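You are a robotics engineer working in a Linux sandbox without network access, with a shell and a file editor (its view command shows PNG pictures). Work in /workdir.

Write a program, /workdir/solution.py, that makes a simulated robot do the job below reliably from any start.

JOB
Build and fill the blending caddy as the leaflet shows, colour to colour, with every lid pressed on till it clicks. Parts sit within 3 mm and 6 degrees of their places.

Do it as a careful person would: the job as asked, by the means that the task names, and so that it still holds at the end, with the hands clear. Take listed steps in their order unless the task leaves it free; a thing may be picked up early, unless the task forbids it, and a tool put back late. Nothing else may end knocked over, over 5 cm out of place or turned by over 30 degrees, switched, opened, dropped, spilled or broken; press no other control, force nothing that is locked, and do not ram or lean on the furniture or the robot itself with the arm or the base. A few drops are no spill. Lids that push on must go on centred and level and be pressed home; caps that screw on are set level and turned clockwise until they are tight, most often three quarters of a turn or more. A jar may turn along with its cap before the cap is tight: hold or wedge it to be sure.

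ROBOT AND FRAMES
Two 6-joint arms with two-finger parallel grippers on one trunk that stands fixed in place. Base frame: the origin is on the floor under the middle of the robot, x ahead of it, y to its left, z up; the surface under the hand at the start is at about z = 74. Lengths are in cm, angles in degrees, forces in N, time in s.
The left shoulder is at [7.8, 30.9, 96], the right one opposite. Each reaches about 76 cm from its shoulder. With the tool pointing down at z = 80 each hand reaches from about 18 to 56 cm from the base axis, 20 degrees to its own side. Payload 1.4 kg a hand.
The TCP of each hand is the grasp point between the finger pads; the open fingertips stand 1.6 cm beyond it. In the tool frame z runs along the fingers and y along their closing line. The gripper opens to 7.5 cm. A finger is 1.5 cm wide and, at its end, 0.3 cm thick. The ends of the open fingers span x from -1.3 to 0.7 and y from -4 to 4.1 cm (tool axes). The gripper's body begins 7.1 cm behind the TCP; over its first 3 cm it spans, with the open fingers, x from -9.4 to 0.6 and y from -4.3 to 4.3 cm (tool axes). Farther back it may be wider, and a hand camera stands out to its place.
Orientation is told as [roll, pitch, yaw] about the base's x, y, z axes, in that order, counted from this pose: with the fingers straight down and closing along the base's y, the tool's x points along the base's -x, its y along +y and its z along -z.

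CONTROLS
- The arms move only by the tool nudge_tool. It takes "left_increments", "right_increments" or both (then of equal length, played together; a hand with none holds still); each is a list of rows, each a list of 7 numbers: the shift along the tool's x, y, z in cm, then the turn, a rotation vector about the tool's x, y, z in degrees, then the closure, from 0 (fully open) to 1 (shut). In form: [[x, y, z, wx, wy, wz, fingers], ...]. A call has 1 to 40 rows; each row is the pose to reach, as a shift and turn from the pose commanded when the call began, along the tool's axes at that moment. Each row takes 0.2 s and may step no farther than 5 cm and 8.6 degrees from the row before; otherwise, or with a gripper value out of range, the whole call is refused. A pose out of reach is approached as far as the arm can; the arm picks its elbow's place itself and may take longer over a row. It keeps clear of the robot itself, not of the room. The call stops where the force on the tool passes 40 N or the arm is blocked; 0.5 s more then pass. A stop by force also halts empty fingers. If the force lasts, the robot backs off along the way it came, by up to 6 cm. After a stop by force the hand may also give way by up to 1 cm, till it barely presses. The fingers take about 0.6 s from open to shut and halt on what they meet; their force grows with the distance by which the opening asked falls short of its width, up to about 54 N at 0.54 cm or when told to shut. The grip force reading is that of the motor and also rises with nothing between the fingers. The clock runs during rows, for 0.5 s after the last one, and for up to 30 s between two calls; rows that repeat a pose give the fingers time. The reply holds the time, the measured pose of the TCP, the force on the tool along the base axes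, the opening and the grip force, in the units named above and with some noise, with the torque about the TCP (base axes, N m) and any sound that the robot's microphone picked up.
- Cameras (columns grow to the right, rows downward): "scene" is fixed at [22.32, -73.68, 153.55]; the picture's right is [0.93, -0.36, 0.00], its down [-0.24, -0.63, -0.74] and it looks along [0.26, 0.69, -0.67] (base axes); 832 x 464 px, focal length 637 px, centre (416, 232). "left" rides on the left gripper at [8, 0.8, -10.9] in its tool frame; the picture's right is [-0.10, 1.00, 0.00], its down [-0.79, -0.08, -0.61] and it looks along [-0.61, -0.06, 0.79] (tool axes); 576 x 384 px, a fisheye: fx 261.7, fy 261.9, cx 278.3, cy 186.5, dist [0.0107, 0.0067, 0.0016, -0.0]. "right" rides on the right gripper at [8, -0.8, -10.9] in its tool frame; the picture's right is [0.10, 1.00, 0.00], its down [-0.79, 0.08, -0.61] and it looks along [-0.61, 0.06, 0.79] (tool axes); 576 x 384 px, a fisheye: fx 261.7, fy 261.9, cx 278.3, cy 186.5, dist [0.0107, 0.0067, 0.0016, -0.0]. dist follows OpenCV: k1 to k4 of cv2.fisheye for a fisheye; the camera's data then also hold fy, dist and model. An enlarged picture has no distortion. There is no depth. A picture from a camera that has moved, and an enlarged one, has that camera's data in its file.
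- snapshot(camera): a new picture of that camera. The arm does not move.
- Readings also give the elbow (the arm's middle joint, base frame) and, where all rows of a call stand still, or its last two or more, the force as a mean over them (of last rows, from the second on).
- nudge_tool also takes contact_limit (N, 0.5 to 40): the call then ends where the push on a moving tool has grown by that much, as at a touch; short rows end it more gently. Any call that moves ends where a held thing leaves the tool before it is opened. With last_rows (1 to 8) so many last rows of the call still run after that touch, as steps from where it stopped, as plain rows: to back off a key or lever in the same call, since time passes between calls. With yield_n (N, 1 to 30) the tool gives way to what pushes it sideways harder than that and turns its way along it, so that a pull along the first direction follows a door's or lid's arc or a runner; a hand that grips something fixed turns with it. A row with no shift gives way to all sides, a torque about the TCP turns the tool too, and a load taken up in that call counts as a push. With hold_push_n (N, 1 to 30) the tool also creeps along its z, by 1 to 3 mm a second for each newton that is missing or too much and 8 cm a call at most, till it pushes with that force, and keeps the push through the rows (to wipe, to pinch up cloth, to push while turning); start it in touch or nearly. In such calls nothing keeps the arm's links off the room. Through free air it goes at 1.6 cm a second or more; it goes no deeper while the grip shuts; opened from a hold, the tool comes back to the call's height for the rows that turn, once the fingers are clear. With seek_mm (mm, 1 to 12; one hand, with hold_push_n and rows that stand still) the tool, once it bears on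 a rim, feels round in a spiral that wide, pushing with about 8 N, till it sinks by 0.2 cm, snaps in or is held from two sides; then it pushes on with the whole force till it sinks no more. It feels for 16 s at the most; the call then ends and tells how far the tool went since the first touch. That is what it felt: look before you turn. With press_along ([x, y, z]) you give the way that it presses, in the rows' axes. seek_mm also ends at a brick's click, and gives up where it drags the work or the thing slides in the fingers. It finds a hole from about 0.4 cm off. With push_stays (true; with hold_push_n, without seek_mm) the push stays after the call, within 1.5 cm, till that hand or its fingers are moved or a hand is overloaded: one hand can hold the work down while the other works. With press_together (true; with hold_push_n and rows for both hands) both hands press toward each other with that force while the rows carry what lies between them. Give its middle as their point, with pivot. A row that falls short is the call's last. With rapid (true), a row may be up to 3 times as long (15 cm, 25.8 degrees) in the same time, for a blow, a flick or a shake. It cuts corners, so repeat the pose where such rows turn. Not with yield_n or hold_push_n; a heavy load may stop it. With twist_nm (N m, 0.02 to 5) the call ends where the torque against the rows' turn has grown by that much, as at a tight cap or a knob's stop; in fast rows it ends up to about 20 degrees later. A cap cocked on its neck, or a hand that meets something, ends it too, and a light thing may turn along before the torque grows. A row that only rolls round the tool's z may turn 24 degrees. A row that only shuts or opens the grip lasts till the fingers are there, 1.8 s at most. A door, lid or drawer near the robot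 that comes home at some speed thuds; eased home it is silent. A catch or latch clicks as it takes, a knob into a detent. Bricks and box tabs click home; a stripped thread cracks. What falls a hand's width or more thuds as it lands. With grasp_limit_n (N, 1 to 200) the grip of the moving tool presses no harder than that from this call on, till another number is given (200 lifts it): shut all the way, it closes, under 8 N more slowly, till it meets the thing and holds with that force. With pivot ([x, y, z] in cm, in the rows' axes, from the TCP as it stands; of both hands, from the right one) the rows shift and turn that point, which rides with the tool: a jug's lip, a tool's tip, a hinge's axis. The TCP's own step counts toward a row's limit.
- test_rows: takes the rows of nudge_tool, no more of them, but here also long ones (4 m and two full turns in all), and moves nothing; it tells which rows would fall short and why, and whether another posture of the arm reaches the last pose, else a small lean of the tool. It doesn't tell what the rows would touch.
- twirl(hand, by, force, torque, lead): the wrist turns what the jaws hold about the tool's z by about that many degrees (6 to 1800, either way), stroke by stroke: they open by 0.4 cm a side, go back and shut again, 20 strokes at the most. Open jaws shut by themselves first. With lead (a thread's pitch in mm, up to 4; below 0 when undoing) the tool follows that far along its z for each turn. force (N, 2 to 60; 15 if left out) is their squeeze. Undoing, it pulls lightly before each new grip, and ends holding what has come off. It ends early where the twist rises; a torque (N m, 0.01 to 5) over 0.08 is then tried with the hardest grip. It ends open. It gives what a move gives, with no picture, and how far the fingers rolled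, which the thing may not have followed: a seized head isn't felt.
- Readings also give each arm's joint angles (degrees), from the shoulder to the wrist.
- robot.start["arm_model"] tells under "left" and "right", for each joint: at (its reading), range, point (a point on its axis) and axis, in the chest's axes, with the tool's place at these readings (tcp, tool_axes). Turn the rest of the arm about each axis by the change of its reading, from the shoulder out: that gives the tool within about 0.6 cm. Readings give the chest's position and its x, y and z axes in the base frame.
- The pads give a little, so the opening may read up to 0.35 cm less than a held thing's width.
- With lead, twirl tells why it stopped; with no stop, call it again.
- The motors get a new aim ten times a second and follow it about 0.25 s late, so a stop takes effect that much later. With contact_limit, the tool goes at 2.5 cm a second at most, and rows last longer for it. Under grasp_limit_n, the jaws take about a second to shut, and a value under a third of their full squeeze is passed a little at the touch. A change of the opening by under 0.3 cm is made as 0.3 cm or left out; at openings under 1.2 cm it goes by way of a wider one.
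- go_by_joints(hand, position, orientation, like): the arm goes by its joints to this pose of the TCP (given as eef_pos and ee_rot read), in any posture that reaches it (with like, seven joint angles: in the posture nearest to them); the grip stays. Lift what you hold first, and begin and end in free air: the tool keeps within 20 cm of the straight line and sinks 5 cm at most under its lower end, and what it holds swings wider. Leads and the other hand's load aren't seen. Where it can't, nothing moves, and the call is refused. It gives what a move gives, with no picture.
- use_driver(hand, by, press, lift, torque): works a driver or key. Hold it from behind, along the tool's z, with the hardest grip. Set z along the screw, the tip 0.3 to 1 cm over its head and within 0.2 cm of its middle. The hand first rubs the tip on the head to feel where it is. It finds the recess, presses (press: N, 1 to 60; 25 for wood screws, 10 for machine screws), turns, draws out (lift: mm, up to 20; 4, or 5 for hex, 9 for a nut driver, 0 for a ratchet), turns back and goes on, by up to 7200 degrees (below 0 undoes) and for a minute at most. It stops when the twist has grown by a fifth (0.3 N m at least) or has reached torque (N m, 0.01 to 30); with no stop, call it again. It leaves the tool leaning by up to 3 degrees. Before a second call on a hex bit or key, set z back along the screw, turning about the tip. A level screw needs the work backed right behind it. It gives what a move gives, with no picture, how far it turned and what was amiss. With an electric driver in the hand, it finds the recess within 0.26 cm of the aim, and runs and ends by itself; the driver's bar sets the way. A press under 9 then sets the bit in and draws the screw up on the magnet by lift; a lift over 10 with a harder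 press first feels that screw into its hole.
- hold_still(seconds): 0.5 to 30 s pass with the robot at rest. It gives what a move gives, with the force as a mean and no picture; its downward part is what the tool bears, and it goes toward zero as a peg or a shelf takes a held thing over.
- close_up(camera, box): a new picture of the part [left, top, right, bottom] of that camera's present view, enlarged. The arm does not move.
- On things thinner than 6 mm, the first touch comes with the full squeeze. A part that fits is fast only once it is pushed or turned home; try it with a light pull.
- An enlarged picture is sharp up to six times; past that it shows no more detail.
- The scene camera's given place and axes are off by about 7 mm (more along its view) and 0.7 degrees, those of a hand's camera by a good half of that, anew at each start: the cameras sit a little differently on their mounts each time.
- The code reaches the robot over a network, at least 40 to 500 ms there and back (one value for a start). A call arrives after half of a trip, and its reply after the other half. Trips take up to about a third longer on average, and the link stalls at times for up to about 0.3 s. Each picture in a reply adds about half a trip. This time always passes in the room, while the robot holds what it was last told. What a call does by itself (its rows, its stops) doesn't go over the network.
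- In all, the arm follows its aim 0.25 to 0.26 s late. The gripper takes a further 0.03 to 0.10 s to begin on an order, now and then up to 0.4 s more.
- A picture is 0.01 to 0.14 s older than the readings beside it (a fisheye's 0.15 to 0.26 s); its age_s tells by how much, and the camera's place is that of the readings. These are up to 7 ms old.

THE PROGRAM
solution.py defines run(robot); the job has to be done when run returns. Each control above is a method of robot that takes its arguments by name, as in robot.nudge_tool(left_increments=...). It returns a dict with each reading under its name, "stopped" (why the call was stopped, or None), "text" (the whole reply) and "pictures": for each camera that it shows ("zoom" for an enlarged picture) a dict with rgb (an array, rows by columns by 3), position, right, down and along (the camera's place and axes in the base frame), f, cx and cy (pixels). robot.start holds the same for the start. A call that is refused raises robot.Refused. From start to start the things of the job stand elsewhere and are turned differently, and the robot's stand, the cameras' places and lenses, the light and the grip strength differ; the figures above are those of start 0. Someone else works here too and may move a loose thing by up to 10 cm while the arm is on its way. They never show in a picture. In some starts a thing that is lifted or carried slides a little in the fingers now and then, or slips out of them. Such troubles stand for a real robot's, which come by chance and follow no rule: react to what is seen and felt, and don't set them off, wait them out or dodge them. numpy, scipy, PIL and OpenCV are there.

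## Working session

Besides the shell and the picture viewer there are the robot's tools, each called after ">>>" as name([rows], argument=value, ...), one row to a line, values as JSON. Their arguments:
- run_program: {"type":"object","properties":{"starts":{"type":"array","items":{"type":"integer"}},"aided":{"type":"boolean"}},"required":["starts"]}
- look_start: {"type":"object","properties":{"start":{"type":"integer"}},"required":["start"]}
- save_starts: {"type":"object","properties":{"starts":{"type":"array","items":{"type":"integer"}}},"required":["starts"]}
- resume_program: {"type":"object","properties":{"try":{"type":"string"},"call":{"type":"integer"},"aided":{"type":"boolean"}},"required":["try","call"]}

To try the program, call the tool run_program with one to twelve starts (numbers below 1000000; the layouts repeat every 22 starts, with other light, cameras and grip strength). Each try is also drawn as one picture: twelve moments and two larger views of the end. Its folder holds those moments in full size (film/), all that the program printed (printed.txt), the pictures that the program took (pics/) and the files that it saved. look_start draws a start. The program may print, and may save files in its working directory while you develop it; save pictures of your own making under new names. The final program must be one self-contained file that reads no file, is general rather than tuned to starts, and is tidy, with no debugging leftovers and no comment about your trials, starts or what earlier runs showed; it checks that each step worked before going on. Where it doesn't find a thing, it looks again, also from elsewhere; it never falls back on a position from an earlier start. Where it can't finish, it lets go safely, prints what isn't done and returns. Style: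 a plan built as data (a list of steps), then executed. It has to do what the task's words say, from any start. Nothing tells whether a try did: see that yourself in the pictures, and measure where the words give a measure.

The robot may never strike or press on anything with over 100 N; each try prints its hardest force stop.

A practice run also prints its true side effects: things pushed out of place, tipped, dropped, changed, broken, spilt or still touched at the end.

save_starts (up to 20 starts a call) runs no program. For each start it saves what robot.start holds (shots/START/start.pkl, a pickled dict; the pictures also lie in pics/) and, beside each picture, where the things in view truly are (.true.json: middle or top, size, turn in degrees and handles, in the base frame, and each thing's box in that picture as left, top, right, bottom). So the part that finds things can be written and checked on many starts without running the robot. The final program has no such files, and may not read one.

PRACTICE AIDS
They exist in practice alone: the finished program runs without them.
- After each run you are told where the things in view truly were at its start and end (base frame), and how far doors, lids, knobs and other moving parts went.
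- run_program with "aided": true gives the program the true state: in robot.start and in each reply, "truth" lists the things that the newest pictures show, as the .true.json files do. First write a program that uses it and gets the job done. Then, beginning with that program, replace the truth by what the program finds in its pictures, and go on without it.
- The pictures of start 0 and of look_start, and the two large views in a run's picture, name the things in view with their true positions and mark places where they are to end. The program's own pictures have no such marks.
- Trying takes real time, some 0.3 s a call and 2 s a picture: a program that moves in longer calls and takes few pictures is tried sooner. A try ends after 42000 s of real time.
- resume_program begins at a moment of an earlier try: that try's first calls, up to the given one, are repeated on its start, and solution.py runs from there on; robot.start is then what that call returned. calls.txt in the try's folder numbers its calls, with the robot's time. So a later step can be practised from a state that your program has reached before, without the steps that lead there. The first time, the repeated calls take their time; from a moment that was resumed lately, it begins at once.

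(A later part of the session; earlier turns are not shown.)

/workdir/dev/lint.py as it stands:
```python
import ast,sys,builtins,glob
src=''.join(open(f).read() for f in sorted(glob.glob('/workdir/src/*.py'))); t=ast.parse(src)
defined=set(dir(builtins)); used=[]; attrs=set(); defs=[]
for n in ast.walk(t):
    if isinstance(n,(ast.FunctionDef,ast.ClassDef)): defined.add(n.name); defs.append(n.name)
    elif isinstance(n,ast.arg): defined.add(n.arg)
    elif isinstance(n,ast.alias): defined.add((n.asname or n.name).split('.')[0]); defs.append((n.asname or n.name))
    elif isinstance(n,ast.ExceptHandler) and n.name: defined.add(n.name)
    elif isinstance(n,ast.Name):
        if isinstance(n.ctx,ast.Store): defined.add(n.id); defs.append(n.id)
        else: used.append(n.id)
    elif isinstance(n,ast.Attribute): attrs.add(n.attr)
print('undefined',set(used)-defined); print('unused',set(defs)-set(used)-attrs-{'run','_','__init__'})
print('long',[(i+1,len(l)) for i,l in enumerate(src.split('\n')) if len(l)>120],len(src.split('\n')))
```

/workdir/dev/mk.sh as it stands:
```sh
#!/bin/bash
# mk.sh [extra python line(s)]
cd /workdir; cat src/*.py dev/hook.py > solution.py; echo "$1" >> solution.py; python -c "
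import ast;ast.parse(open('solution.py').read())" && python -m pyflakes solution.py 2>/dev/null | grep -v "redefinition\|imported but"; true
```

```bash
cd /workdir; cat src/80_builder.py src/90_plan.py; dev/mk.sh ""; python dev/lint.py
```

```text
# ---------------------------------------------------------------- doing the job

class Builder(Hands):
    """The steps of the job. Each can be begun again after a setback."""

    def draw_base(self):
        """Slides the base to where the arms reach all of it with ease, as far as that can be done."""
        for _ in range(4):
            self.search_base()
            way = way_for_base(self.scene, [arm.root for arm in self.arms], self.heading)
            if not way:
                return
            try:
                self.drag(way)
            except Trouble as trouble:
                print(f"Sliding the base: {trouble}.")
                self.base.last = self.base.middle
                self.back_off()

    def drag(self, way):
        """Pinches the base in two of its pockets, takes some of its weight and slides it along."""
        planner, options = self.planner(), []
        for arm, x, yaw, pitch in itertools.product(self.arms, (-PITCH, 0, PITCH), (1, -1), range(-30, 31, 10)):
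            G = pinch(np.array((x, POCKET_ROW, -0.5)), yaw * math.pi / 2, rad(pitch), 0.5)
            strains = [planner.strain(arm, raised(T @ G, 1), 7.0, 2) for T in [self.base.T] + way[1::2]]
            count = int(np.isfinite(np.cumsum(strains)).sum())
            if count > 1:
                options.append((np.mean(strains[:count]) + abs(x) - 5 * count, arm, G, 2 * count - 2))
        if not options:
            raise Trouble("no hand reaches the base")
        _, arm, G, count = min(options, key=lambda option: option[0])
        arm.open_to(7.0)
        self.travel(arm, arm.joints(raised(self.base.T @ G, 3)))
        self.see_whole_caddy(arm)
        self.close_in(arm, self.base.T @ G, 0.9)
        hold = inv(levelled(self.base.T, BASE_TOP)) @ arm.T
        try:
            arm.grip(2 * PITCH - 3.43, 54)
            start = arm.T
            for T in [levelled(self.base.T, BASE_TOP)] * 2 + way[:count] + way[count - 1:count]:
                height = min(arm.T[2, 3] + 0.03 * (arm.force[2] + 4.5), start[2, 3] + 0.3)
                arm.glide(raised(T @ hold, height - start[2, 3]), 0.5, 1)
            arm.glide(arm.T, lead=0)
        finally:
            self.base.put(levelled(arm.T @ inv(hold), BASE_TOP))
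            arm.open_to(6.2)
        arm.glide(raised(arm.T, 3.5), lead=0)
        self.see_whole_caddy(arm)

    @staticmethod
    def close_in(arm, T, height):
        """Brings open fingers down round a thing from this far above."""
        arm.glide(raised(T, height))
        arm.settle(raised(T, height), Z, 0.12)
        arm.glide(T, 0.5, contact_limit=12)
        arm.settle(T, Z, 0.07, 2)

    def fit_in(self, name):
        """Brings a part to its seat from wherever it is, and makes sure of it there."""
        part = self.scene.parts[name]
        self.search_base()
        if part.carrier in self.arms and self.setbacks % 2 == 0:
            self.lay_down(part)
        for _ in range(5):
            if part.local is None:
                self.search(part)
            if part.carrier is None:
                self.pick(part)
            if part.carrier is self.base:
                self.review(part)
            elif self.setting(part).cost < math.inf:
                self.insert(part)
            else:
                self.lay_down(part)
            if part.carrier is self.base and part.kind is LID and not part.fast:
                self.press(part)
            if part.fast:
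                return
        raise Trouble(f"the {name} is not in its place")

    def pick(self, part):
        for _ in range(4):
            grip, before = self.planner([part]).best_grip(self.arms, part), part.T
            arm, T = grip.arm, part.T @ grip.G
            arm.open_to(grip.opening)
            self.travel(arm, arm.joints(raised(T, depth_of(T, part) + 1.5)))
            view = arm.look(part.surroundings(4))
            if not self.see_loose(view, part):
                part.lose()
                raise Trouble(f"the {part.name} is not where it was")
            self.see_neighbours(view, part)
            clear = room(self.scene.things([part]), hand_shape(round(grip.opening, 1)), part.T @ grip.G)
            if norm(between(before, part.T) * (1, 1, 1, 8, 8, 8)) < 1.5 and clear > 0.1:
                break
        self.close_in(arm, part.T @ grip.G, depth_of(part.T @ grip.G, part) + 0.5)
        try:
            arm.grip(grip.width, part.kind.squeeze)
        except Trouble:
            arm.open_to(grip.opening)
            raise
        part.local, part.carrier = inv(grip.G), arm
        arm.glide(raised(arm.T, part.kind.entry + 1.2), 0.6)
        self.see_held(arm.look(part.surroundings(0.5)), part)

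    def setting(self, part):
        return Planner(self.scene, care=0.4).setting(part.carrier, part, inv(part.local), part.carrier.width)

    def line_up(self, part, seat):
        """Measures the held part and its place in one picture."""
        around = apply(self.base.T @ seat, corners((8, 8, 0), Z * part.kind.entry))
        view = part.carrier.look(np.vstack([apply(part.T, part.shape.points), around]))
        self.see_held(view, part)
        self.see_caddy(view, False)
        if self.setting(part).cost == math.inf:
            raise Trouble(f"the {part.name} cannot be set in as it is held")

    def insert(self, part):
        """Lines a held part up with its seat and lowers it; where it meets a rim, lifts it and lines it up anew."""
        arm, entry, seat = part.carrier, part.kind.entry, self.setting(part).T

        def above(height, aside=(0, 0, 0)):
            return raised(self.base.T @ shift(aside) @ seat, height) @ inv(part.local)

        self.travel(arm, arm.joints(above(entry + 1.8)))
        self.see_whole_caddy(arm)
        self.line_up(part, seat)
        arm.glide(above(entry + 0.45))
        arm.settle(above(entry + 0.45), part.local[:3, 3], 0.1)
        self.line_up(part, seat)
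        arm.heard = ""
        for peck in range(8):
            aside = rot(Z * 2.4 * peck) @ X * 0.08 * (peck > 2)
            arm.glide(above(entry + 0.2, aside), lead=1 if peck == 0 else 0)
            arm.settle(above(entry + 0.2, aside), part.local[:3, 3], 0.04, 5)
            if self.lower(arm, above(0, aside), entry, 4.5 + 0.5 * peck) < 0.55 * entry:
                break
            arm.glide(above(entry + 0.3), lead=0)
            self.line_up(part, seat)
        else:
            raise Trouble(f"the {part.name} does not go in")
        self.check_hold(arm)
        self.let_go(part, self.base.T @ seat, self.base)
        part.fast = part.kind is LID and "snap" in arm.heard
        self.inspect(arm, part)

    @staticmethod
    def lower(arm, T, entry, force):
        """Lowers the tool towards T until something bears it; gives the height above T at which that is."""
        rest, before = arm.force[2], math.inf
        for _ in range(24):
            height, push = between(T, arm.T)[2], arm.force[2] - rest
            if push > force and (before - height < 0.1 or push > 2 * force) or height < -0.8:
                break
            step = 0.2 if height > entry - 0.4 else np.clip(0.5 * height, 0.2, 0.8)
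            arm.glide(raised(T, height - step), 0.4, 3)
            before = height
        return height

    @staticmethod
    def let_go(part, T, carrier=None):
        arm = part.carrier
        arm.glide(arm.T, lead=0.3)
        part.put(T, carrier)
        arm.open_to(arm.gap + 0.7)
        arm.glide(raised(arm.T, max(3, depth_of(arm.T, part) + 1.5)), lead=0)

    def lay_down(self, part):
        """Lays a held part on a clear spot, from where it can be taken anew."""
        arm, G = part.carrier, inv(part.local)
        T = self.planner(care=0.4).staging(arm, part, G, arm.width).T
        if T is None:
            raise Trouble(f"there is no room to lay the {part.name} down")
        self.travel(arm, arm.joints(raised(T @ G, 2)))
        with contextlib.suppress(Trouble):
            self.see_held(arm.look(part.surroundings(0.5)), part)
        if part.carrier is arm:
            arm.settle(raised(T @ inv(part.local), 1.2), part.local[:3, 3], 0.15)
            self.lower(arm, T @ inv(part.local), 0, 3.5)
            self.let_go(part, T)

    def inspect(self, arm, part):
        """Checks that a part sits in its place; one that does not counts as loose again."""
        found, miss = self.see_seated(arm.look(part.surroundings(3.5)), part)
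        if not found.good():
            part.lose()
            raise Trouble(f"the {part.name} is not seen in its place")
        if norm(miss[:2]) > 0.28 or miss[2] > 0.32 + 0.1 * (part.kind is LID) or norm(miss[3:]) > rad(5):
            part.fast = False
            part.put(found.T)
            raise Trouble(f"the {part.name} sits awry")
        part.local = levelled(inv(self.base.T) @ found.T, part.seat[2, 3])
        part.fast |= part.kind is not LID

    def review(self, part):
        """Goes back to a part on the caddy to inspect it."""
        arms = [arm for arm in self.arms if not self.load(arm)]
        for arm, q in itertools.islice(self.planner().vantages(arms, part.middle), 1):
            self.travel(arm, q)
            self.see_whole_caddy(arm, [part])
            self.inspect(arm, part)

    def press(self, part):
        """Presses on the middle of a lid with the shut fingers until it clicks."""
        planner, options = self.planner([part]), []
        for arm, yaw, pitch in itertools.product(self.arms, range(0, 360, 30), range(-30, 31, 10)):
            G = pinch(Z * 1.1, rad(yaw), rad(pitch), 0)
            q = arm.joints(part.T @ G)
            effort = np.abs(arm.torques(q, Z * 25)[3:]).max() ** 2 + 0.5 * norm(q - arm.q)
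            options.append((planner.strain(arm, raised(part.T @ G, 0.7), 0.0, 2) + effort, arm, G))
        cost, arm, G = min(options, key=lambda option: option[0])
        if cost == math.inf:
            raise Trouble(f"no hand reaches the {part.name}")
        arm.open_to(0)
        self.travel(arm, arm.joints(raised(part.T @ G, 2.5)))
        self.see_whole_caddy(arm, [part])
        self.inspect(arm, part)
        arm.glide(raised(part.T @ G, 0.6))
        arm.settle(raised(part.T @ G, 0.6), 1.6 * Z, 0.08)
        rest, arm.heard = arm.force[2], ""
        self.lower(arm, part.T @ G, 0, 3)
        for _ in range(8):
            if "snap" in arm.heard or arm.force[2] - rest > 30:
                break
            arm.play([arm.aim + arm.torques(arm.q, -Z * 5) / STIFFNESS * t for t in (0.5, 1, 1, 1)])
        part.fast = "snap" in arm.heard
        arm.glide(raised(arm.T, 2.5), lead=0)
        if not part.fast:
            raise Trouble(f"the {part.name} has not clicked")

    def check_caddy(self):
        """Looks the finished caddy over, and sees again to any part that does not show in its place."""
        doubtful = {part for part in self.scene.parts.values() if not part.fast}
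        if not doubtful:
            self.search_base()
            doubtful = set(self.scene.parts.values())
            for x in (-PITCH, PITCH):
                for view in self.overlook(apply(self.base.T, X * x), 14, 1):
                    self.see_caddy(view, True)
                    doubtful -= {part for part in doubtful if self.shows_seated(view, part)}
        for part in self.scene.parts.values():
            if part in doubtful:
                self.fit_in(part.name)

    def shows_seated(self, view, part):
        """Whether what is to be seen of a part lies where it should."""
        found = fit(view, part.shape, part.T, spread(0.08, 0.08, 1, 1), self.scene.blockers([part]))
        return found.good(0.6, 10) or part.kind is CUBE

    def stand_clear(self):
        """Lays down whatever is still held and takes the hands away."""
        for arm in self.arms:
            if self.load(arm):
                self.lay_down(self.load(arm))
        for arm in self.arms:
            self.park(arm)


# ---------------------------------------------------------------- the plan

@dataclass(frozen=True)
class Step:
    words: str
    action: object
    arguments: tuple = ()
    tries: int = 9


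PLAN = [
    Step("find the parts", Builder.survey, tries=3),
    Step("draw the base within reach", Builder.draw_base, tries=2),
    *[Step(f"set the {colour} ink cube in its pocket", Builder.fit_in, (f"{colour} cube",)) for colour in COLOURS],
    *[Step(f"press the {colour} lid on", Builder.fit_in, (f"{colour} lid",)) for colour in COLOURS],
    *[Step(f"stand the {nth} upright in its slot", Builder.fit_in, (f"{nth} upright",)) for nth in ("first", "second")],
    Step("lay the rail on the uprights", Builder.fit_in, ("rail",)),
    *[Step(f"hang the {colour} blender in the rail", Builder.fit_in, (f"{colour} blender",)) for colour in COLOURS],
    Step("look the caddy over", Builder.check_caddy, tries=4),
]
LAST_STEP = Step("take the hands clear", Builder.stand_clear, tries=4)


def perform(builder, step):
    """Tries a step until it has worked; says whether it has."""
    for setbacks in range(step.tries):
        builder.setbacks = setbacks
        try:
            step.action(builder, *step.arguments)
            return True
        except Trouble as trouble:
            print(f"Trying to {step.words}: {trouble}.")
            builder.back_off()
    return False


def run(robot):
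    builder, left = Builder(robot), list(PLAN)
    while left and perform(builder, left[0]):
        left.pop(0)
    if not perform(builder, LAST_STEP):
        left.append(LAST_STEP)
    print("Not done: " + "; ".join(step.words for step in left) if left else "Done: the caddy is built and filled.")
undefined set()
unused set()
long [(1043, 121), (1132, 125), (1297, 123)] 1882
```

>>> run_program(starts=[1,6,9], aided=true)

```text
start 1: the program ran to its end; ended at 1812 s after 1126 calls; force stops 0; side effects: none; picture: runs/020_start1/film.png
truly, at the start (base frame, cm): caddy base middle [50.0, 13.2, 75.0], turned -160.0 degrees; pink ink cube middle [46.7, 37.0, 75.9], turned 12.0 degrees; pink mini blender middle [57.5, -19.5, 80.0], turned -99.0 degrees; orange ink cube middle [50.0, 43.6, 75.9], turned -133.0 degrees; orange mini blender middle [59.7, -5.9, 80.0], turned -99.0 degrees; yellow ink cube middle [60.9, 42.1, 75.9], turned -110.0 degrees; yellow mini blender middle [56.7, -24.1, 80.0], turned -99.0 degrees; teal ink cube middle [41.8, 30.7, 75.9], turned -14.0 degrees; teal mini blender middle [59.0, -10.4, 80.0], turned -99.0 degrees; purple ink cube middle [39.7, 39.6, 75.9], turned -75.0 degrees; purple mini blender middle [58.2, -15.0, 80.0], turned -99.0 degrees; wooden upright middle [50.3, -7.6, 79.3], turned -99.0 degrees; wooden upright middle [48.4, -19.4, 79.3], turned -99.0 degrees; tool rail middle [41.2, -12.1, 76.2], turned -99.0 degrees; pink lid middle [56.7, 31.0, 75.4], turned -97.0 degrees; orange lid middle [58.7, 47.8, 75.4], turned 96.0 degrees
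truly, at the end (base frame, cm): caddy base middle [38.5, 9.5, 75.0], turned -180.0 degrees; pink ink cube middle [46.8, 12.4, 76.4], turned 0.0 degrees; pink mini blender middle [47.0, 6.4, 81.8], turned -54.0 degrees; orange ink cube middle [42.7, 12.4, 76.4], turned 180.0 degrees; orange mini blender middle [42.7, 6.3, 81.8], turned -76.0 degrees; yellow ink cube middle [38.5, 12.3, 76.4], turned -90.0 degrees; yellow mini blender middle [38.6, 6.2, 81.8], turned -54.0 degrees; teal ink cube middle [34.3, 12.4, 76.4], turned 0.0 degrees; teal mini blender middle [34.4, 6.2, 81.8], turned -69.0 degrees; purple ink cube middle [30.0, 12.3, 76.4], turned -90.0 degrees; purple mini blender middle [30.2, 6.3, 81.8], turned -60.0 degrees; wooden upright middle [27.3, 6.2, 79.1], turned 0.0 degrees; wooden upright middle [49.7, 6.2, 79.1], turned -180.0 degrees; tool rail middle [38.5, 6.2, 82.8], turned -180.0 degrees; pink lid middle [46.8, 12.4, 77.4], turned -90.0 degrees; orange lid middle [42.7, 12.4, 77.4], turned 90.0 degrees
Sliding the base: stopped in row 5 (left hand): the held thing left the tool; the commanded pose is now the measured one.
Trying to stand the second upright in its slot: the second upright does not go in.
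Trying to stand the second upright in its slot: the second upright does not go in.
Trying to look the caddy over: the base is not where it was.
Trying to look the caddy over: the base is not to be found.
Done: the caddy is built and filled.

start 6: the program ran to its end; ended at 1604 s after 795 calls; force stops 0; side effects: none; picture: runs/020_start6/film.png
truly, at the start (base frame, cm): caddy base middle [48.7, 11.6, 75.0], turned -90.0 degrees; pink ink cube middle [43.0, 37.3, 75.9], turned -86.0 degrees; pink mini blender middle [51.5, -20.9, 80.0], turned -90.0 degrees; orange ink cube middle [30.1, 49.5, 75.7], turned 121.0 degrees; orange mini blender middle [51.5, -7.1, 80.0], turned -90.0 degrees; yellow ink cube middle [42.0, 31.7, 75.9], turned -83.0 degrees; yellow mini blender middle [51.5, -25.5, 80.0], turned -90.0 degrees; teal ink cube middle [55.9, 35.6, 75.7], turned 45.0 degrees; teal mini blender middle [51.5, -11.7, 80.0], turned -90.0 degrees; purple ink cube middle [40.4, 44.7, 75.9], turned -110.0 degrees; purple mini blender middle [51.5, -16.3, 80.0], turned -90.0 degrees; wooden upright middle [42.5, -10.3, 79.3], turned -90.0 degrees; wooden upright middle [42.5, -22.3, 79.3], turned -90.0 degrees; tool rail middle [34.2, -16.3, 76.2], turned -90.0 degrees; pink lid middle [53.8, 28.9, 75.4], turned 137.0 degrees; orange lid middle [31.5, 27.4, 75.1], turned 166.0 degrees
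truly, at the end (base frame, cm): caddy base middle [29.3, 10.8, 75.0], turned -86.0 degrees; pink ink cube middle [25.8, 19.0, 76.4], turned -86.0 degrees; pink mini blender middle [32.0, 19.6, 81.8], turned -18.0 degrees; orange ink cube middle [26.2, 14.8, 76.4], turned 4.0 degrees; orange mini blender middle [32.5, 15.3, 81.8], turned -44.0 degrees; yellow ink cube middle [26.4, 10.6, 76.4], turned -86.0 degrees; yellow mini blender middle [32.7, 11.1, 81.8], turned -21.0 degrees; teal ink cube middle [26.8, 6.3, 76.4], turned -86.0 degrees; teal mini blender middle [32.9, 7.1, 81.8], turned -35.0 degrees; purple ink cube middle [27.1, 2.2, 76.4], turned -176.0 degrees; purple mini blender middle [33.4, 2.7, 81.8], turned -79.0 degrees; wooden upright middle [31.8, 22.2, 79.1], turned -86.0 degrees; wooden upright middle [33.5, -0.1, 79.1], turned -86.0 degrees; tool rail middle [32.7, 11.1, 82.8], turned -86.0 degrees; pink lid middle [25.8, 19.0, 77.4], turned -176.0 degrees; orange lid middle [26.2, 14.8, 77.4], turned 4.0 degrees
Done: the caddy is built and filled.

start 9: the program ran to its end; ended at 1315 s after 784 calls; force stops 0; side effects: none; picture: runs/020_start9/film.png
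truly, at the start (base frame, cm): caddy base middle [50.9, -1.8, 75.0], turned -165.0 degrees; pink ink cube middle [45.4, 17.3, 75.9], turned 2.0 degrees; pink mini blender middle [54.9, -44.1, 80.0], turned -109.0 degrees; orange ink cube middle [43.8, 33.2, 75.9], turned -23.0 degrees; orange mini blender middle [59.3, -31.0, 80.0], turned -109.0 degrees; yellow ink cube middle [60.2, 23.0, 75.5], turned -93.0 degrees; yellow mini blender middle [53.4, -48.4, 80.0], turned -109.0 degrees; teal ink cube middle [38.6, 16.0, 75.9], turned -95.0 degrees; teal mini blender middle [57.9, -35.3, 80.0], turned -109.0 degrees; purple ink cube middle [54.3, 26.4, 75.9], turned 82.0 degrees; purple mini blender middle [56.4, -39.7, 80.0], turned -109.0 degrees; wooden upright middle [49.8, -31.1, 79.3], turned -109.0 degrees; wooden upright middle [45.9, -42.5, 79.3], turned -109.0 degrees; tool rail middle [40.0, -34.1, 76.2], turned -109.0 degrees; pink lid middle [53.7, 12.9, 75.4], turned 172.0 degrees; orange lid middle [59.7, 29.9, 75.2], turned -91.0 degrees
truly, at the end (base frame, cm): caddy base middle [38.8, -0.9, 75.0], turned -179.0 degrees; pink ink cube middle [47.1, 2.2, 76.4], turned 1.0 degrees; pink mini blender middle [47.4, -3.9, 81.8], turned -79.0 degrees; orange ink cube middle [42.9, 2.1, 76.4], turned 1.0 degrees; orange mini blender middle [43.2, -3.9, 81.8], turned -56.0 degrees; yellow ink cube middle [38.7, 1.9, 76.4], turned -89.0 degrees; yellow mini blender middle [38.9, -4.0, 81.8], turned -32.0 degrees; teal ink cube middle [34.5, 1.9, 76.4], turned -88.0 degrees; teal mini blender middle [34.7, -4.1, 81.8], turned -37.0 degrees; purple ink cube middle [30.3, 1.7, 76.4], turned 1.0 degrees; purple mini blender middle [30.5, -4.3, 81.8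], turned -28.0 degrees; wooden upright middle [50.1, -3.9, 79.1], turned -179.0 degrees; wooden upright middle [27.7, -4.4, 79.1], turned 1.0 degrees; tool rail middle [38.9, -4.1, 82.8], turned -179.0 degrees; pink lid middle [47.1, 2.2, 77.4], turned -179.0 degrees; orange lid middle [42.9, 2.1, 77.4], turned -88.0 degrees
Done: the caddy is built and filled.
```

View /workdir/runs/020_start1/film.png

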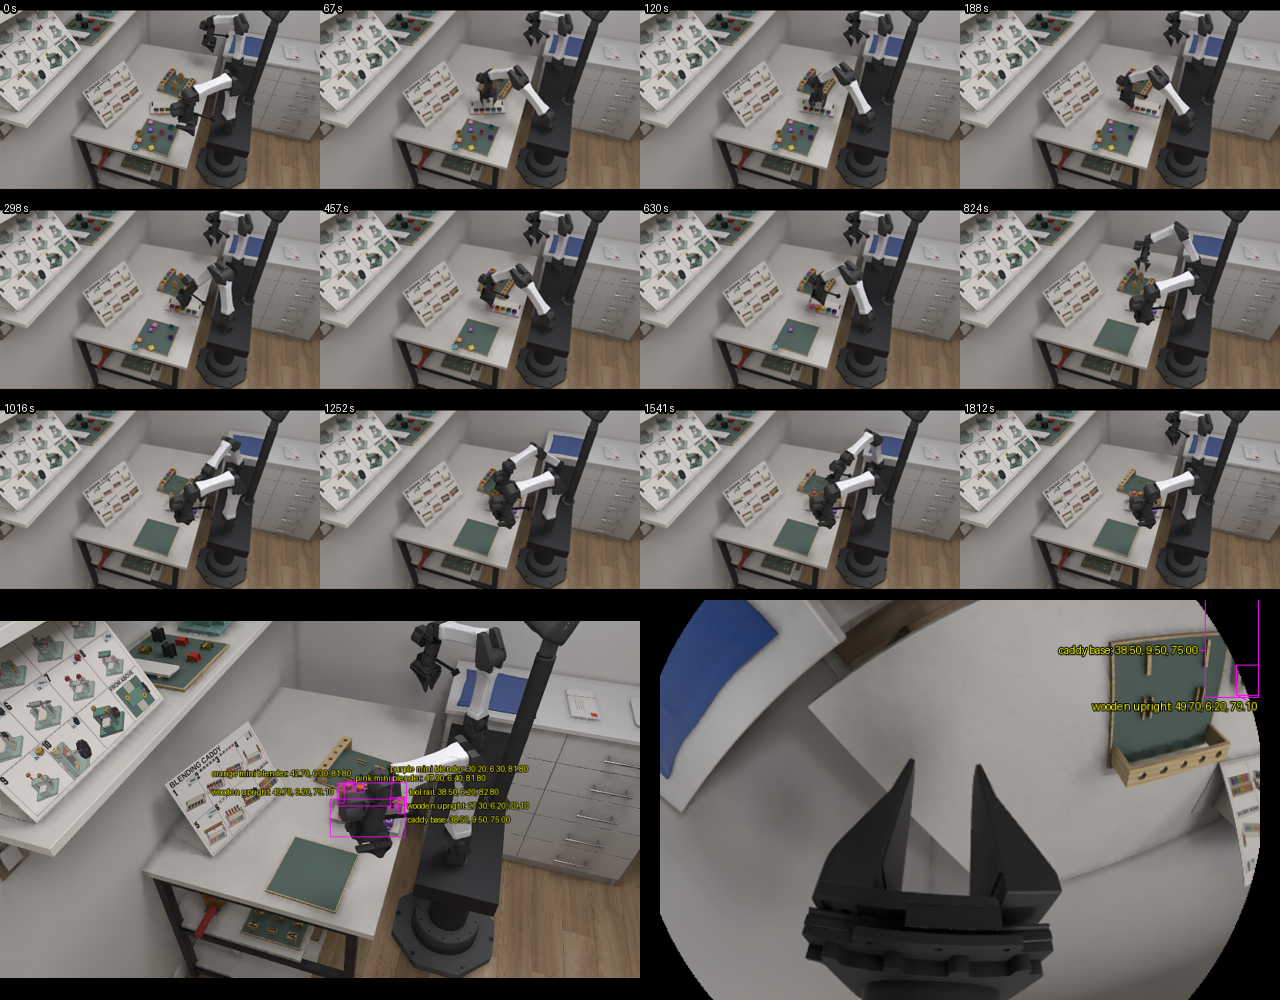

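```bash
cd /workdir; grep -n "second upright" runs/020_start1/log.txt | head; awk '/^pick second upright/{f=1} f' runs/020_start1/log.txt | cut -c1-170 | head -150
```

```text
210:pick second upright t=878 real=1007 cpu=61
214:insert second upright t=899 real=1029 cpu=62
254:Trying to stand the second upright in its slot: the second upright does not go in.
255:insert second upright t=1019 real=1231 cpu=64
295:Trying to stand the second upright in its slot: the second upright does not go in.
296:lay_down second upright t=1136 real=1427 cpu=67
299:pick second upright t=1158 real=1453 cpu=67
303:insert second upright t=1188 real=1482 cpu=70
pick second upright t=878 real=1007 cpu=61
   grip right pitch 10 width 0.98 open 2.4 cost 1.2 at [49.23 -7.84 74.69] tilt 1
    v95 loose 0.93/145 [2.5 1.5 1.9|-0.1 -0.1 -1.3]
    v96 held 0.85/89 [1.6 -0.2 0.1|0.1 0.7 0.5]
insert second upright t=899 real=1029 cpu=62
    v97 caddy 0.84/1089 [-1.8 -3.0 -2.5|0.5 0.5 0.2]
    v98 held 1.00/109 [2.0 1.0 1.0|0.1 0.6 0.2]
    v98 caddy 0.70/318 [0.0 1.2 -0.8|0.1 -0.1 -0.0]
   line [6.3 3.6 30.3|2.0 0.4 -0.7]  TRUE [ 8.  3. 31.] yaw 0 tilt 1
    v99 held 0.98/136 [-1.3 0.2 0.2|-0.0 -0.1 -0.0]
    v99 caddy 0.70/245 [1.0 1.1 -0.8|0.2 0.0 0.1]
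   line [1.4 -1.1 18.7|-0.2 -0.0 -0.1]  TRUE [ 2. -2. 19.] yaw 1 tilt 1
   lower 1.13 of 1.30 [-0.4 -0.3 11.3|-0.1 -0.1 0.4] F [0.8 0.1 8.2]
    v100 held 0.99/111 [1.3 -0.0 -0.5|0.0 0.2 0.1]
    v100 caddy 0.68/234 [-2.0 0.3 0.7|0.1 0.1 0.2]
   line [0.9 1.3 13.3|0.3 0.3 0.5]  TRUE [ 2.  2. 13.] yaw 2 tilt 1
   lower 1.19 of 1.30 [-0.6 -1.4 11.9|-0.5 0.4 -0.2] F [-0.7 -0.6  6.6]
    v101 held 0.98/116 [0.4 0.2 -0.2|-0.1 0.4 0.2]
    v101 caddy 0.71/253 [-0.1 0.2 -0.0|0.0 0.0 0.0]
   line [4.6 0.8 13.6|0.6 -0.3 0.0]  TRUE [ 5.  1. 13.] yaw 2 tilt 1
   lower 1.17 of 1.30 [-0.5 1.5 11.7|0.4 0.0 0.1] F [ 0.6  1.4 10.3]
    v102 held 0.99/107 [2.0 -0.2 -1.1|-0.0 1.6 -0.0]
    v102 caddy 0.72/268 [0.4 -0.1 -0.3|0.0 -0.1 -0.1]
   line [4.8 1.3 14.1|1.6 -0.2 0.6]  TRUE [ 6. -0. 13.] yaw 2 tilt 1
   lower 1.23 of 1.30 [-1.5 -0.8 12.3|-0.1 0.2 0.0] F [-0.3  0.2  9.6]
    v103 held 1.00/109 [1.6 0.1 -0.8|-0.1 1.2 0.0]
    v103 caddy 0.74/290 [-0.1 -0.2 0.2|0.0 -0.0 0.0]
   line [5.3 1.9 14.0|1.2 -0.1 0.4]  TRUE [ 6.  1. 13.] yaw 2 tilt 0
   lower 1.24 of 1.30 [-1.0 1.2 12.4|0.3 0.1 0.2] F [-0.1  1.4  8.4]
    v104 held 0.99/109 [1.6 0.1 -0.9|-0.0 1.5 0.0]
    v104 caddy 0.74/303 [-0.2 -0.1 0.1|-0.0 0.0 -0.0]
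   line [5.1 -0.4 14.1|1.5 -0.1 0.7]  TRUE [ 6. -1. 13.] yaw 2 tilt 0
   lower 1.17 of 1.30 [-0.4 0.1 11.7|0.0 0.1 -0.0] F [-1.6 -1.8 10.3]
    v105 held 0.99/109 [1.8 -0.3 -0.7|0.1 1.2 -0.1]
    v105 caddy 0.73/306 [0.1 -0.3 -0.9|-0.0 0.0 0.1]
   line [4.0 0.1 15.3|1.3 -0.1 0.2]  TRUE [ 5. -1. 14.] yaw 2 tilt 1
   lower 1.28 of 1.30 [-1.1 0.4 12.8|-0.1 0.0 -0.0] F [-1.  -2.2  6.8]
    v106 held 0.99/120 [0.3 0.3 -0.7|0.1 0.6 -0.1]
    v106 caddy 0.71/285 [-0.7 0.5 0.2|0.1 0.1 -0.0]
   line [2.1 0.5 14.2|0.7 0.7 0.6]  TRUE [ 4. -0. 13.] yaw 2 tilt 1
   lower 1.25 of 1.30 [-0.4 0.7 12.5|0.2 -0.0 -0.0] F [-0.8  0.2  9.4]
    v107 held 1.00/109 [1.8 -0.1 -1.0|-0.1 1.5 0.0]
    v107 caddy 0.70/297 [0.2 -0.3 -0.2|-0.0 0.0 0.1]
   line [2.0 -2.3 14.1|0.8 0.4 0.3]  TRUE [ 3. -3. 13.] yaw 2 tilt 0
Trying to stand the second upright in its slot: the second upright does not go in.
insert second upright t=1019 real=1231 cpu=64
    v108 caddy 0.83/1061 [2.0 -4.0 0.9|-0.3 0.1 -0.4]
    v109 held 1.00/109 [0.1 0.1 -0.1|0.0 0.0 -0.1]
    v109 caddy 0.68/351 [0.0 1.6 -0.7|0.0 -0.1 -0.0]
   line [7.9 1.5 29.5|0.6 0.0 0.7]  TRUE [ 9.  1. 29.] yaw 2 tilt 0
    v110 held 1.00/109 [-0.1 -0.2 -0.1|0.1 0.0 -0.1]
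    v110 caddy 0.71/289 [-0.0 0.8 -0.3|0.2 -0.0 0.1]
   line [0.2 1.1 17.3|0.3 0.0 -0.3]  TRUE [ 1. -0. 16.] yaw 1 tilt 1
   lower 1.28 of 1.30 [0.9 0.1 12.8|0.1 0.1 0.0] F [-0.3 -0.6  9.8]
    v111 held 1.00/110 [0.2 0.0 0.3|0.0 -0.1 -0.0]
    v111 caddy 0.71/300 [-2.2 1.5 0.5|0.1 -0.1 0.1]
   line [0.0 -1.2 13.6|-0.3 0.2 0.4]  TRUE [ 1. -1. 13.] yaw 2 tilt 1
   lower 1.27 of 1.30 [-2.0 -0.0 12.7|0.1 0.2 0.1] F [-0.5 -0.9  7.1]
    v112 held 0.99/120 [0.6 0.3 -0.6|-0.1 0.9 0.2]
    v112 caddy 0.72/310 [0.7 -0.4 0.0|0.0 -0.0 -0.1]
   line [6.0 -0.0 14.8|1.0 -0.2 0.5]  TRUE [ 7. -1. 14.] yaw 2 tilt 0
   lower 1.28 of 1.30 [0.2 -0.1 12.8|-0.1 -0.1 -0.1] F [ 0.2  0.5 10.7]
    v113 held 1.00/108 [0.4 -0.4 -0.4|0.0 0.3 0.0]
    v113 caddy 0.71/307 [-0.7 0.6 0.0|0.0 0.1 0.2]
   line [0.7 -1.2 14.1|0.3 0.3 0.1]  TRUE [ 2. -2. 13.] yaw 2 tilt 1
   lower 1.24 of 1.30 [0.3 1.3 12.4|0.4 -0.1 -0.0] F [-1.3 -1.2  9.3]
    v114 held 0.99/108 [1.6 0.5 -0.9|-0.2 1.6 0.1]
    v114 caddy 0.72/319 [0.3 -0.4 -0.1|-0.1 0.0 0.0]
   line [4.8 -2.0 14.0|1.1 -0.1 0.4]  TRUE [ 6. -3. 13.] yaw 2 tilt 0
   lower 1.25 of 1.30 [-0.7 -0.3 12.5|-0.0 0.1 0.1] F [-1.8 -2.6  7.2]
    v115 held 0.97/105 [1.2 -0.2 -0.7|0.1 0.9 -0.3]
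    v115 caddy 0.73/321 [-0.1 -0.3 0.5|-0.0 -0.0 -0.1]
   line [4.8 1.1 13.8|0.8 0.3 0.9]  TRUE [ 6. -0. 13.] yaw 2 tilt 0
   lower 1.21 of 1.30 [-1.1 -0.3 12.1|0.0 0.3 -0.1] F [-0.4 -1.5 10.8]
    v116 held 0.94/127 [0.7 0.2 -0.8|0.1 0.8 -0.0]
    v116 caddy 0.71/315 [0.3 -0.6 -0.1|-0.0 -0.1 -0.2]
   line [5.8 0.8 14.0|1.0 -0.2 0.5]  TRUE [ 7. -0. 13.] yaw 2 tilt 0
   lower 1.25 of 1.30 [0.1 0.3 12.5|0.3 -0.0 -0.0] F [-0.4 -1.3  7.9]
    v117 held 0.96/109 [-0.2 -0.2 -0.1|-0.0 0.1 -0.0]
    v117 caddy 0.74/330 [-0.2 0.6 -0.1|-0.0 0.0 0.1]
   line [3.6 -0.8 14.2|0.1 0.1 0.5]  TRUE [ 5. -1. 13.] yaw 2 tilt 1
   lower 1.29 of 1.30 [-0.2 -0.1 12.9|-0.1 0.3 -0.0] F [-1.1 -2.2  9.3]
    v118 held 0.99/106 [1.0 -0.1 -0.3|0.1 0.8 0.0]
    v118 caddy 0.72/325 [-0.6 0.4 0.1|0.0 0.1 0.2]
   line [1.4 -1.0 13.9|0.6 0.4 0.1]  TRUE [ 3. -2. 13.] yaw 1 tilt 0
Trying to stand the second upright in its slot: the second upright does not go in.
lay_down second upright t=1136 real=1427 cpu=67
    v119 held 1.00/107 [-0.4 -0.6 -0.2|-0.1 -0.0 -0.1]
   lower -0.17 of 0.00 [1.0 0.3 -1.7|0.2 -0.3 -0.1] F [-1.2 -1.6  9.8]
pick second upright t=1158 real=1453 cpu=67
   grip left pitch -0 width 4.39 open 5.8 cost 0.9 at [30. -6. 74.] tilt 0
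    v120 loose 0.94/164 [7.5 0.8 4.8|-1.0 0.4 1.2]
    v121 held 0.98/129 [-1.4 0.1 -1.2|0.0 -0.2 0.0]
insert second upright t=1188 real=1482 cpu=70
    v122 caddy 0.78/268 [1.9 -2.7 2.4|-1.9 -0.9 -0.2]
    v123 held 0.99/130 [-0.7 -0.1 -0.2|0.1 0.0 -0.0]
    v123 caddy 0.78/103 [0.8 0.4 -0.7|-0.1 -0.2 0.2]
   line [6.1 -3.4 30.6|-2.2 -1.6 -0.4]  TRUE [ 6. -2. 28.] yaw 0 tilt 2
    v124 held 0.96/127 [0.3 -0.3 0.3|0.0 0.2 0.0]
    v124 caddy 0.70/109 [-0.8 -1.4 -0.1|0.1 -0.1 -0.2]
   line [-1.2 0.1 17.8|0.3 -0.2 0.3]  TRUE [-1. -0. 16.] yaw 1 tilt 1
   lower 0.07 of 1.30 [-0.6 -0.1 0.7|0.0 0.1 -0.0] F [ 0.7 -0.7  9.4]
    v125 caddy 0.82/355 [-0.5 0.1 0.2|-0.1 -0.0 -0.2]
   v125 seated 0.94/131 [-0.8 -0.9 1.8|0.3 1.4 0.1]  TRUE [ 0. -0. -0.] yaw 0 tilt 0
pick rail t=1217 real=1520 cpu=71
   grip right pitch 10 width 4.19 open 5.6 cost 0.9 at [ 40.1  -12.38  75.4 ] tilt 1
    v126 loose 0.99/335 [-3.2 0.2 1.9|0.0 0.8 0.1]
    v127 held 0.96/311 [1.1 1.1 -2.7|-0.1 0.2 0.4]
insert rail t=1240 real=1540 cpu=72
    v128 caddy 0.72/752 [2.2 4.8 1.0|1.2 -0.2 -0.3]
    v129 held 0.97/302 [-1.4 -1.0 0.4|-0.1 -0.1 -0.0]
    v129 caddy 0.76/793 [0.0 0.0 -0.0|0.0 -0.0 -0.0]
   line [7.6 5.8 26.2|1.4 -1.2 1.2]  TRUE [10.  5. 26.] yaw 1 tilt 2
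    v130 held 0.94/296 [0.2 -0.1 0.2|-0.1 0.1 -0.0]
    v130 caddy 0.75/695 [1.5 -1.6 0.6|0.1 0.2 -0.1]
   line [1.4 -1.2 13.2|-0.0 -0.2 -0.2]  TRUE [ 4. -2. 13.] yaw 0 tilt 1
   lower -0.26 of 1.20 [-0.2 -0.0 -2.6|0.1 -0.1 0.1] F [1.8 1.1 9.7]
    v131 caddy 0.77/810 [-2.2 1.9 -0.6|-0.1 -0.2 0.2]
   v131 seated 0.96/310 [1.0 -0.7 0.2|0.1 1.0 0.2]  TRUE [ 1. -0. -0.] yaw 0 tilt 0
pick pink blender t=1284 real=1606 cpu=74
   grip right pitch 25 width 2.6 open 4.0 cost 1.9 at [ 56.02 -19.87  76.24] tilt 0
    v132 loose 0.84/97 [1.5 2.2 -0.7|0.1 0.2 0.2]
    v133 held 0.95/152 [2.3 -0.3 0.4|-0.1 -0.7 -0.0]
insert pink blender t=1311 real=1631 cpu=76
    v134 caddy 0.78/830 [0.9 -1.6 0.5|-0.0 0.8 0.0]
    v135 held 0.97/153 [1.1 0.3 -0.3|0.1 0.2 0.0]
    v135 caddy 0.70/347 [0.5 1.4 -1.3|0.4 0.3 -0.1]
   line [11.4 1.3 67.0|1.6 -0.1 -0.4]  TRUE [12.   0.  67.2] yaw 35 tilt 2
    v136 held 0.98/153 [-0.3 0.3 -0.4|0.0 0.1 0.0]
    v136 caddy 0.67/315 [0.6 -0.7 -0.1|0.0 0.1 -0.1]
   line [1.2 -2.4 57.8|-0.1 0.2 0.1]  TRUE [ 2.  -3.  57.2] yaw 36 tilt 0
   lower 0.10 of 5.37 [1.0 1.2 1.0|0.1 -0.5 0.4] F [1.6 1.  6.2]
    v137 caddy 0.73/232 [-1.8 1.2 0.6|-0.4 -0.4 -0.1]
   v137 seated 0.74/97 [0.7 -0.1 1.6|0.0 -0.1 -0.0]  TRUE [-1.  -1.   1.2] yaw 36 tilt 0
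pick orange blender t=1354 real=1690 cpu=78
   grip right pitch 35 width 2.6 open 4.0 cost 3.2 at [58.62 -6.19 76.23] tilt 0
    v138 loose 0.77/88 [-0.0 -0.0 -0.4|0.1 0.1 0.2]
    v139 held 0.90/140 [1.5 -0.6 1.4|0.3 -1.0 -0.2]
insert orange blender t=1377 real=1714 cpu=80
    v140 caddy 0.83/777 [-1.7 -2.8 -1.0|-0.4 0.1 0.6]
    v141 held 0.90/143 [0.5 0.2 -0.9|0.0 0.1 0.0]
    v141 caddy 0.69/466 [0.0 -0.4 -0.1|-0.1 -0.2 0.0]
   line [5.9 -1.2 70.4|0.2 -0.8 -1.1]  TRUE [ 7.  -1.  72.2] yaw 12 tilt 2
    v142 held 0.86/137 [-0.5 0.1 0.7|-0.1 -1.5 0.0]
    v142 caddy 0.66/373 [1.1 -2.0 -0.3|0.0 0.2 -0.2]
   line [0.5 -2.6 58.8|-1.4 1.2 0.1]  TRUE [ 3.  -1.  61.2] yaw 14 tilt 1
   lower -0.07 of 5.37 [3.1 1.4 -0.7|0.6 -0.8 -0.1] F [-0.7 -1.6  8. ]
    v143 caddy 0.68/259 [-1.1 2.0 0.2|-0.1 -0.1 -0.2]
   v143 seated 0.71/99 [-0.1 1.6 0.4|1.4 -0.2 -0.0]  TRUE [1.  0.  1.2] yaw 13 tilt 0
pick yellow blender t=1424 real=1788 cpu=83
```

```bash
cd /workdir; tail -42 runs/020_start1/log.txt | cut -c1-170; echo; for s in 6 9; do echo == $s; grep -c "lower" runs/020_start$s/log.txt; grep "^insert\|lower\|^END\|^Try" runs/020_start$s/log.txt | awk '{ if ($1=="insert") printf "\n%s %s %s:", $2,$3,$4; else if ($1=="lower") printf " %s/%s",$2,$4; else printf "\n%s",$0}'; echo; tail -8 runs/020_start$s/log.txt | cut -c1-170; done
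```

```text
    v149 caddy 0.65/499 [-0.8 1.2 1.0|-0.1 -0.0 0.2]
   v149 seated 0.73/94 [0.5 -0.3 0.4|0.5 -0.3 0.0]  TRUE [ 0.  -0.   1.2] yaw 36 tilt 0
pick teal blender t=1507 real=1906 cpu=90
   grip right pitch 30 width 2.6 open 4.0 cost 2.7 at [ 57.87 -10.67  76.16] tilt 0
    v150 loose 0.82/77 [-0.5 0.1 -0.4|-0.2 0.2 -0.5]
    v151 held 0.95/140 [-4.4 -0.5 -2.1|-0.1 -0.7 0.0]
insert teal blender t=1530 real=1929 cpu=93
    v152 caddy 0.72/855 [1.0 -0.5 -2.8|-0.0 -0.1 -0.2]
    v153 held 0.86/129 [0.2 0.9 0.2|0.1 0.0 -0.1]
    v153 caddy 0.66/751 [-0.5 -0.6 0.6|-0.0 -0.0 0.1]
   line [10.0 -1.7 71.2|0.6 -0.9 0.9]  TRUE [11.  -2.  73.2] yaw 22 tilt 3
    v154 held 0.92/131 [0.1 -0.4 -0.2|0.1 0.1 -0.0]
    v154 caddy 0.63/564 [1.4 -1.3 -0.9|-0.1 0.0 -0.1]
   line [1.7 0.3 59.1|-0.1 0.0 -0.1]  TRUE [ 2.  -0.  60.2] yaw 21 tilt 2
   lower 0.01 of 5.37 [1.6 1.4 0.1|0.2 -0.4 -0.0] F [-1.7 -2.4  5.7]
    v155 caddy 0.63/446 [-0.7 2.4 0.4|0.1 0.0 0.1]
   v155 seated 0.71/97 [0.5 1.2 0.8|1.4 -0.4 -0.0]  TRUE [-1.  -0.   1.2] yaw 21 tilt 0
pick purple blender t=1571 real=2006 cpu=95
   grip right pitch 25 width 2.6 open 4.0 cost 2.3 at [ 57.03 -15.13  76.15] tilt 1
    v156 loose 0.86/80 [-0.2 0.7 0.0|-0.2 0.0 -0.6]
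    v157 held 0.93/149 [2.1 -1.8 -0.2|0.9 -0.6 -0.5]
insert purple blender t=1600 real=2034 cpu=99
    v158 caddy 0.65/897 [-1.0 -0.1 0.8|0.1 0.2 0.2]
    v159 held 0.95/148 [0.3 0.7 -0.2|-0.0 -0.1 0.1]
    v159 caddy 0.59/685 [0.1 0.2 0.1|0.1 0.0 0.0]
   line [7.8 2.1 67.7|0.9 -0.4 0.2]  TRUE [ 8.   2.  70.2] yaw 30 tilt 3
    v160 held 0.95/149 [-0.1 -0.0 0.1|-0.1 -0.0 0.0]
    v160 caddy 0.58/618 [1.1 -1.5 -0.6|0.0 0.1 -0.1]
   line [0.2 -3.0 59.7|-0.4 0.2 0.2]  TRUE [ 1.  -2.  62.2] yaw 30 tilt 1
   lower -0.08 of 5.37 [1.2 0.4 -0.8|0.2 -0.3 -0.1] F [-0.7 -1.4  8.4]
    v161 caddy 0.62/511 [-0.7 1.5 0.3|0.0 -0.2 0.0]
   v161 seated 0.74/99 [-0.2 0.4 1.3|0.5 0.0 -0.0]  TRUE [-1.  -1.   1.2] yaw 30 tilt 0
    v162 caddy 0.68/1433 [-1.4 -2.1 0.7|-1.8 0.1 0.1]
    v163 caddy 0.64/1462 [0.0 0.0 0.0|0.0 0.0 0.0]
Trying to look the caddy over: the base is not where it was.
look_all_over  t=1694 real=2159 cpu=111
Trying to look the caddy over: the base is not to be found.
look_all_over  t=1754 real=2214 cpu=119
    v188 caddy 0.65/1466 [-1.7 2.3 2.1|-1.5 1.1 -0.4]
    v189 caddy 0.68/1468 [0.1 -1.6 -0.0|0.6 -0.3 -0.0]
Done: the caddy is built and filled.
END t=1812 real=2266 cpu=126

== 6
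27

pink cube t=191: 0.13/0.60
orange cube t=254: -0.03/0.60
yellow cube t=321: -0.01/0.60
teal cube t=385: 0.17/0.60
purple cube t=445: 0.67/0.60 -0.12/0.60
pink lid t=520: 0.01/0.68
orange lid t=583: 0.03/0.68 -0.10/0.00
yellow lid t=664: 0.03/0.68 -0.14/0.00
teal lid t=749: 0.02/0.68 -0.21/0.00
purple lid t=837: 0.02/0.68 -0.08/0.00
first upright t=939: 1.12/1.30 1.12/1.30 1.15/1.30 -0.25/1.30
second upright t=1052: 1.16/1.30 -0.16/1.30
rail t=1135 real=1279: 0.01/1.20
pink blender t=1202: -0.13/5.37
orange blender t=1284: 0.00/5.37
yellow blender t=1368: 0.08/5.37
teal blender t=1448: -0.05/5.37
purple blender t=1524: -0.15/5.37
END t=1604 real=1851 cpu=94
   line [-0.5 -1.4 57.5|0.1 0.0 0.1]  TRUE [-1.54 -0.67 59.2 ] yaw 8 tilt 1
   lower -0.15 of 5.37 [0.3 -0.0 -1.5|0.2 -0.1 -0.1] F [0.2 0.7 6.5]
    v140 caddy 0.58/656 [-1.1 0.9 0.5|-0.1 0.0 0.2]
   v140 seated 0.81/105 [1.0 -0.6 0.0|0.6 -0.5 0.0]  TRUE [-0.34  2.25  1.2 ] yaw 7 tilt 0
    v141 caddy 0.75/1667 [1.0 -2.7 -5.9|0.3 -0.4 0.0]
    v142 caddy 0.69/1462 [-0.9 0.2 1.1|-1.2 0.9 -0.3]
Done: the caddy is built and filled.
END t=1604 real=1851 cpu=94
== 9
25

pink cube t=123: 0.03/0.60
orange cube t=174: -0.16/0.60
yellow cube t=230: 0.58/0.60 0.11/0.60
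teal cube t=290: -0.09/0.60
purple cube t=346: 0.01/0.60
pink lid t=396: 0.01/0.68 -0.09/0.00
orange lid t=479: 0.04/0.68 -0.15/0.00
yellow lid t=549: -0.07/0.68 -0.22/0.00
teal lid t=626: -0.00/0.68 -0.13/0.00
purple lid t=703: 0.16/0.68 -0.19/0.00
first upright t=781: -0.25/1.30
second upright t=844: 1.05/1.30 -0.16/1.30
rail t=919 real=1060: -0.04/1.20
pink blender t=982: -0.03/5.37
orange blender t=1041: 0.13/5.37
yellow blender t=1112: 0.09/5.37
teal blender t=1176: 0.02/5.37
purple blender t=1244: -0.16/5.37
END t=1315 real=1584 cpu=92
   line [1.2 -2.0 57.2|-0.4 -0.1 0.4]  TRUE [ 0.58 -0.47 59.2 ] yaw -29 tilt 2
   lower -0.16 of 5.37 [0.3 -0.5 -1.6|-0.0 -0.3 -0.2] F [ 0.1 -0.3 10.3]
    v134 caddy 0.65/417 [-0.6 0.3 0.9|-0.0 0.1 0.3]
   v134 seated 0.81/104 [0.1 1.3 0.1|1.0 -0.4 -0.0]  TRUE [-0.42 -0.45  1.2 ] yaw -29 tilt 0
    v135 caddy 0.76/1648 [2.4 -1.4 -2.6|-1.0 -0.1 -0.9]
    v136 caddy 0.78/1798 [-1.0 -2.3 0.8|-0.2 0.0 -0.1]
Done: the caddy is built and filled.
END t=1315 real=1584 cpu=92
```

```bash
cd /workdir/dev; cat vs.py lib.py; python vs.py 020_start1 99 102 111 114
```

```text
import sys,glob,cv2,numpy as np
from lib import sheet,label
d=sorted(glob.glob(f'/workdir/runs/{sys.argv[1]}*'))[-1]; ns=[int(x) for x in sys.argv[2:]]
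ims=[]
for n in ns:
    im=cv2.imread(f'{d}/v{n:03d}.jpg')
    if im is None:
        import pickle; im=cv2.imdecode(pickle.load(open(f'{d}/v{n:03d}.pkl','rb'))['pic']['rgb'],1)[:,:,::-1].copy()
    ims.append(label(im,str(n)))
k=min(len(ims),4 if len(ims)>6 or len(ims)==4 else 3); sheet(ims,k,k=min(1,1500/576/k))
import glob,pickle,sys,json,time
for _f in sorted(glob.glob('/workdir/src/[0-9]*.py')): exec(compile(open(_f).read(),_f,'exec'))
np.set_printoptions(precision=3,suppress=True,linewidth=180)
def draw(view,fits,solids=()):
    im=np.clip(255*(np.maximum(view.image,0)/max(0.5,np.percentile(view.image,99)))**0.75,0,255).astype('u1')[:,:,::-1].copy()
    for shape,f in fits:
        idx,P,px,*_=visible_edges(view,shape,f.T,solids)
        hit=dict(zip(f.debug[0],f.debug[4])) if hasattr(f,'debug') else {}
        for i,p in zip(idx,px): cv2.circle(im,(int(p[0]*8),int(p[1]*8)),8,(0,255,0) if hit.get(i,0)>0.5 else (0,0,255),-1,cv2.LINE_AA,3)
    return im
def sheet(ims,n,name='/workdir/dev/t.png',k=1.0):
    ims=[cv2.resize(i,None,fx=k,fy=k,interpolation=cv2.INTER_AREA) for i in ims]
    h=max(i.shape[0] for i in ims); w=max(i.shape[1] for i in ims); M=np.zeros((h*((len(ims)+n-1)//n),w*n,3),'u1')
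    for j,i in enumerate(ims): M[j//n*h:j//n*h+i.shape[0],j%n*w:j%n*w+i.shape[1]]=i
    cv2.imwrite(name,M)
def label(im,t): cv2.putText(im,t,(5,22),0,.7,(0,255,255),2); return im
def load_view(d,n):
    d=sorted(glob.glob(f'/workdir/runs/{d}*'))[-1]
    r=pickle.load(open(f'{d}/v{n:03d}.pkl','rb')); p=dict(r['pic']); p['rgb']=cv2.imdecode(p['rgb'],1)
    v=View(p,r['white']); v.T=r['T']; v.eye=v.T[:3,3]; v.covers=placed(hand_shape(round(r['gap'],1)).solids,r['tool']); v.rec=r; v.raw=p['rgb']
    return v
class Fake:
    class Refused(Exception): pass
    def __init__(s,st): s.start=st
def rundir(d): return sorted(glob.glob(f'/workdir/runs/{d}*'),key=len)[0]
def load_view(d,n):
    r=pickle.load(open(f'{rundir(d)}/v{n:03d}.pkl','rb')); p=dict(r['pic']); p['rgb']=cv2.imdecode(p['rgb'],1)
    v=View(p,r['white']); v.T=r['T']; v.eye=v.T[:3,3]; v.covers=placed(hand_shape(round(r['gap'],1)).solids,r['tool']); v.rec=r; v.raw=p['rgb']
    v.q,v.gap,v.n=r['q'],r['gap'],n; off,mount,root=r['state']['arms'][r['side']]; v.held_at=inv(r['tool']@mount)@r['T']
    return v
def restore(d,n,survey=True):
    """builder as it was at view n"""
    B=Builder(Fake(pickle.load(open('/workdir/shots/0/start.pkl','rb')))); v=load_view(d,n); st=v.rec['state']; A={a.side:a for a in B.arms}
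    for s,(o,m,r) in st['arms'].items(): A[s].offsets,A[s].mount,A[s].root=o,m,r; A[s].q=A[s].posture(REST); A[s].aim=A[s].q.copy()
    V=[]; k=1
    while len(V)<10:
        w=load_view(d,k); k+=1
        if w.f<400: V.append(A[w.rec['side']].place(w))
    if survey:
        B.base.put(load_view(d,k+ (1 if load_view(d,k).rec['state']['base'] is None else 0)).rec['state']['base']); B.scene.chart(V)
    B.views=V; B.base.put(st['base']); a=A[v.rec['side']]; a.q=v.q; a.aim=v.q.copy(); a.gap=v.gap; a.width=v.gap; B.arm=a
    B.scene.rack=[(box((25,4.4,7),-3.5*Z),T) for _,T in st['rack']]
    for k,(L,c) in st['parts'].items(): p=B.scene.parts[k]; p.local=L; p.carrier=B.base if c=='base' else A.get(c)
    return B,v
```

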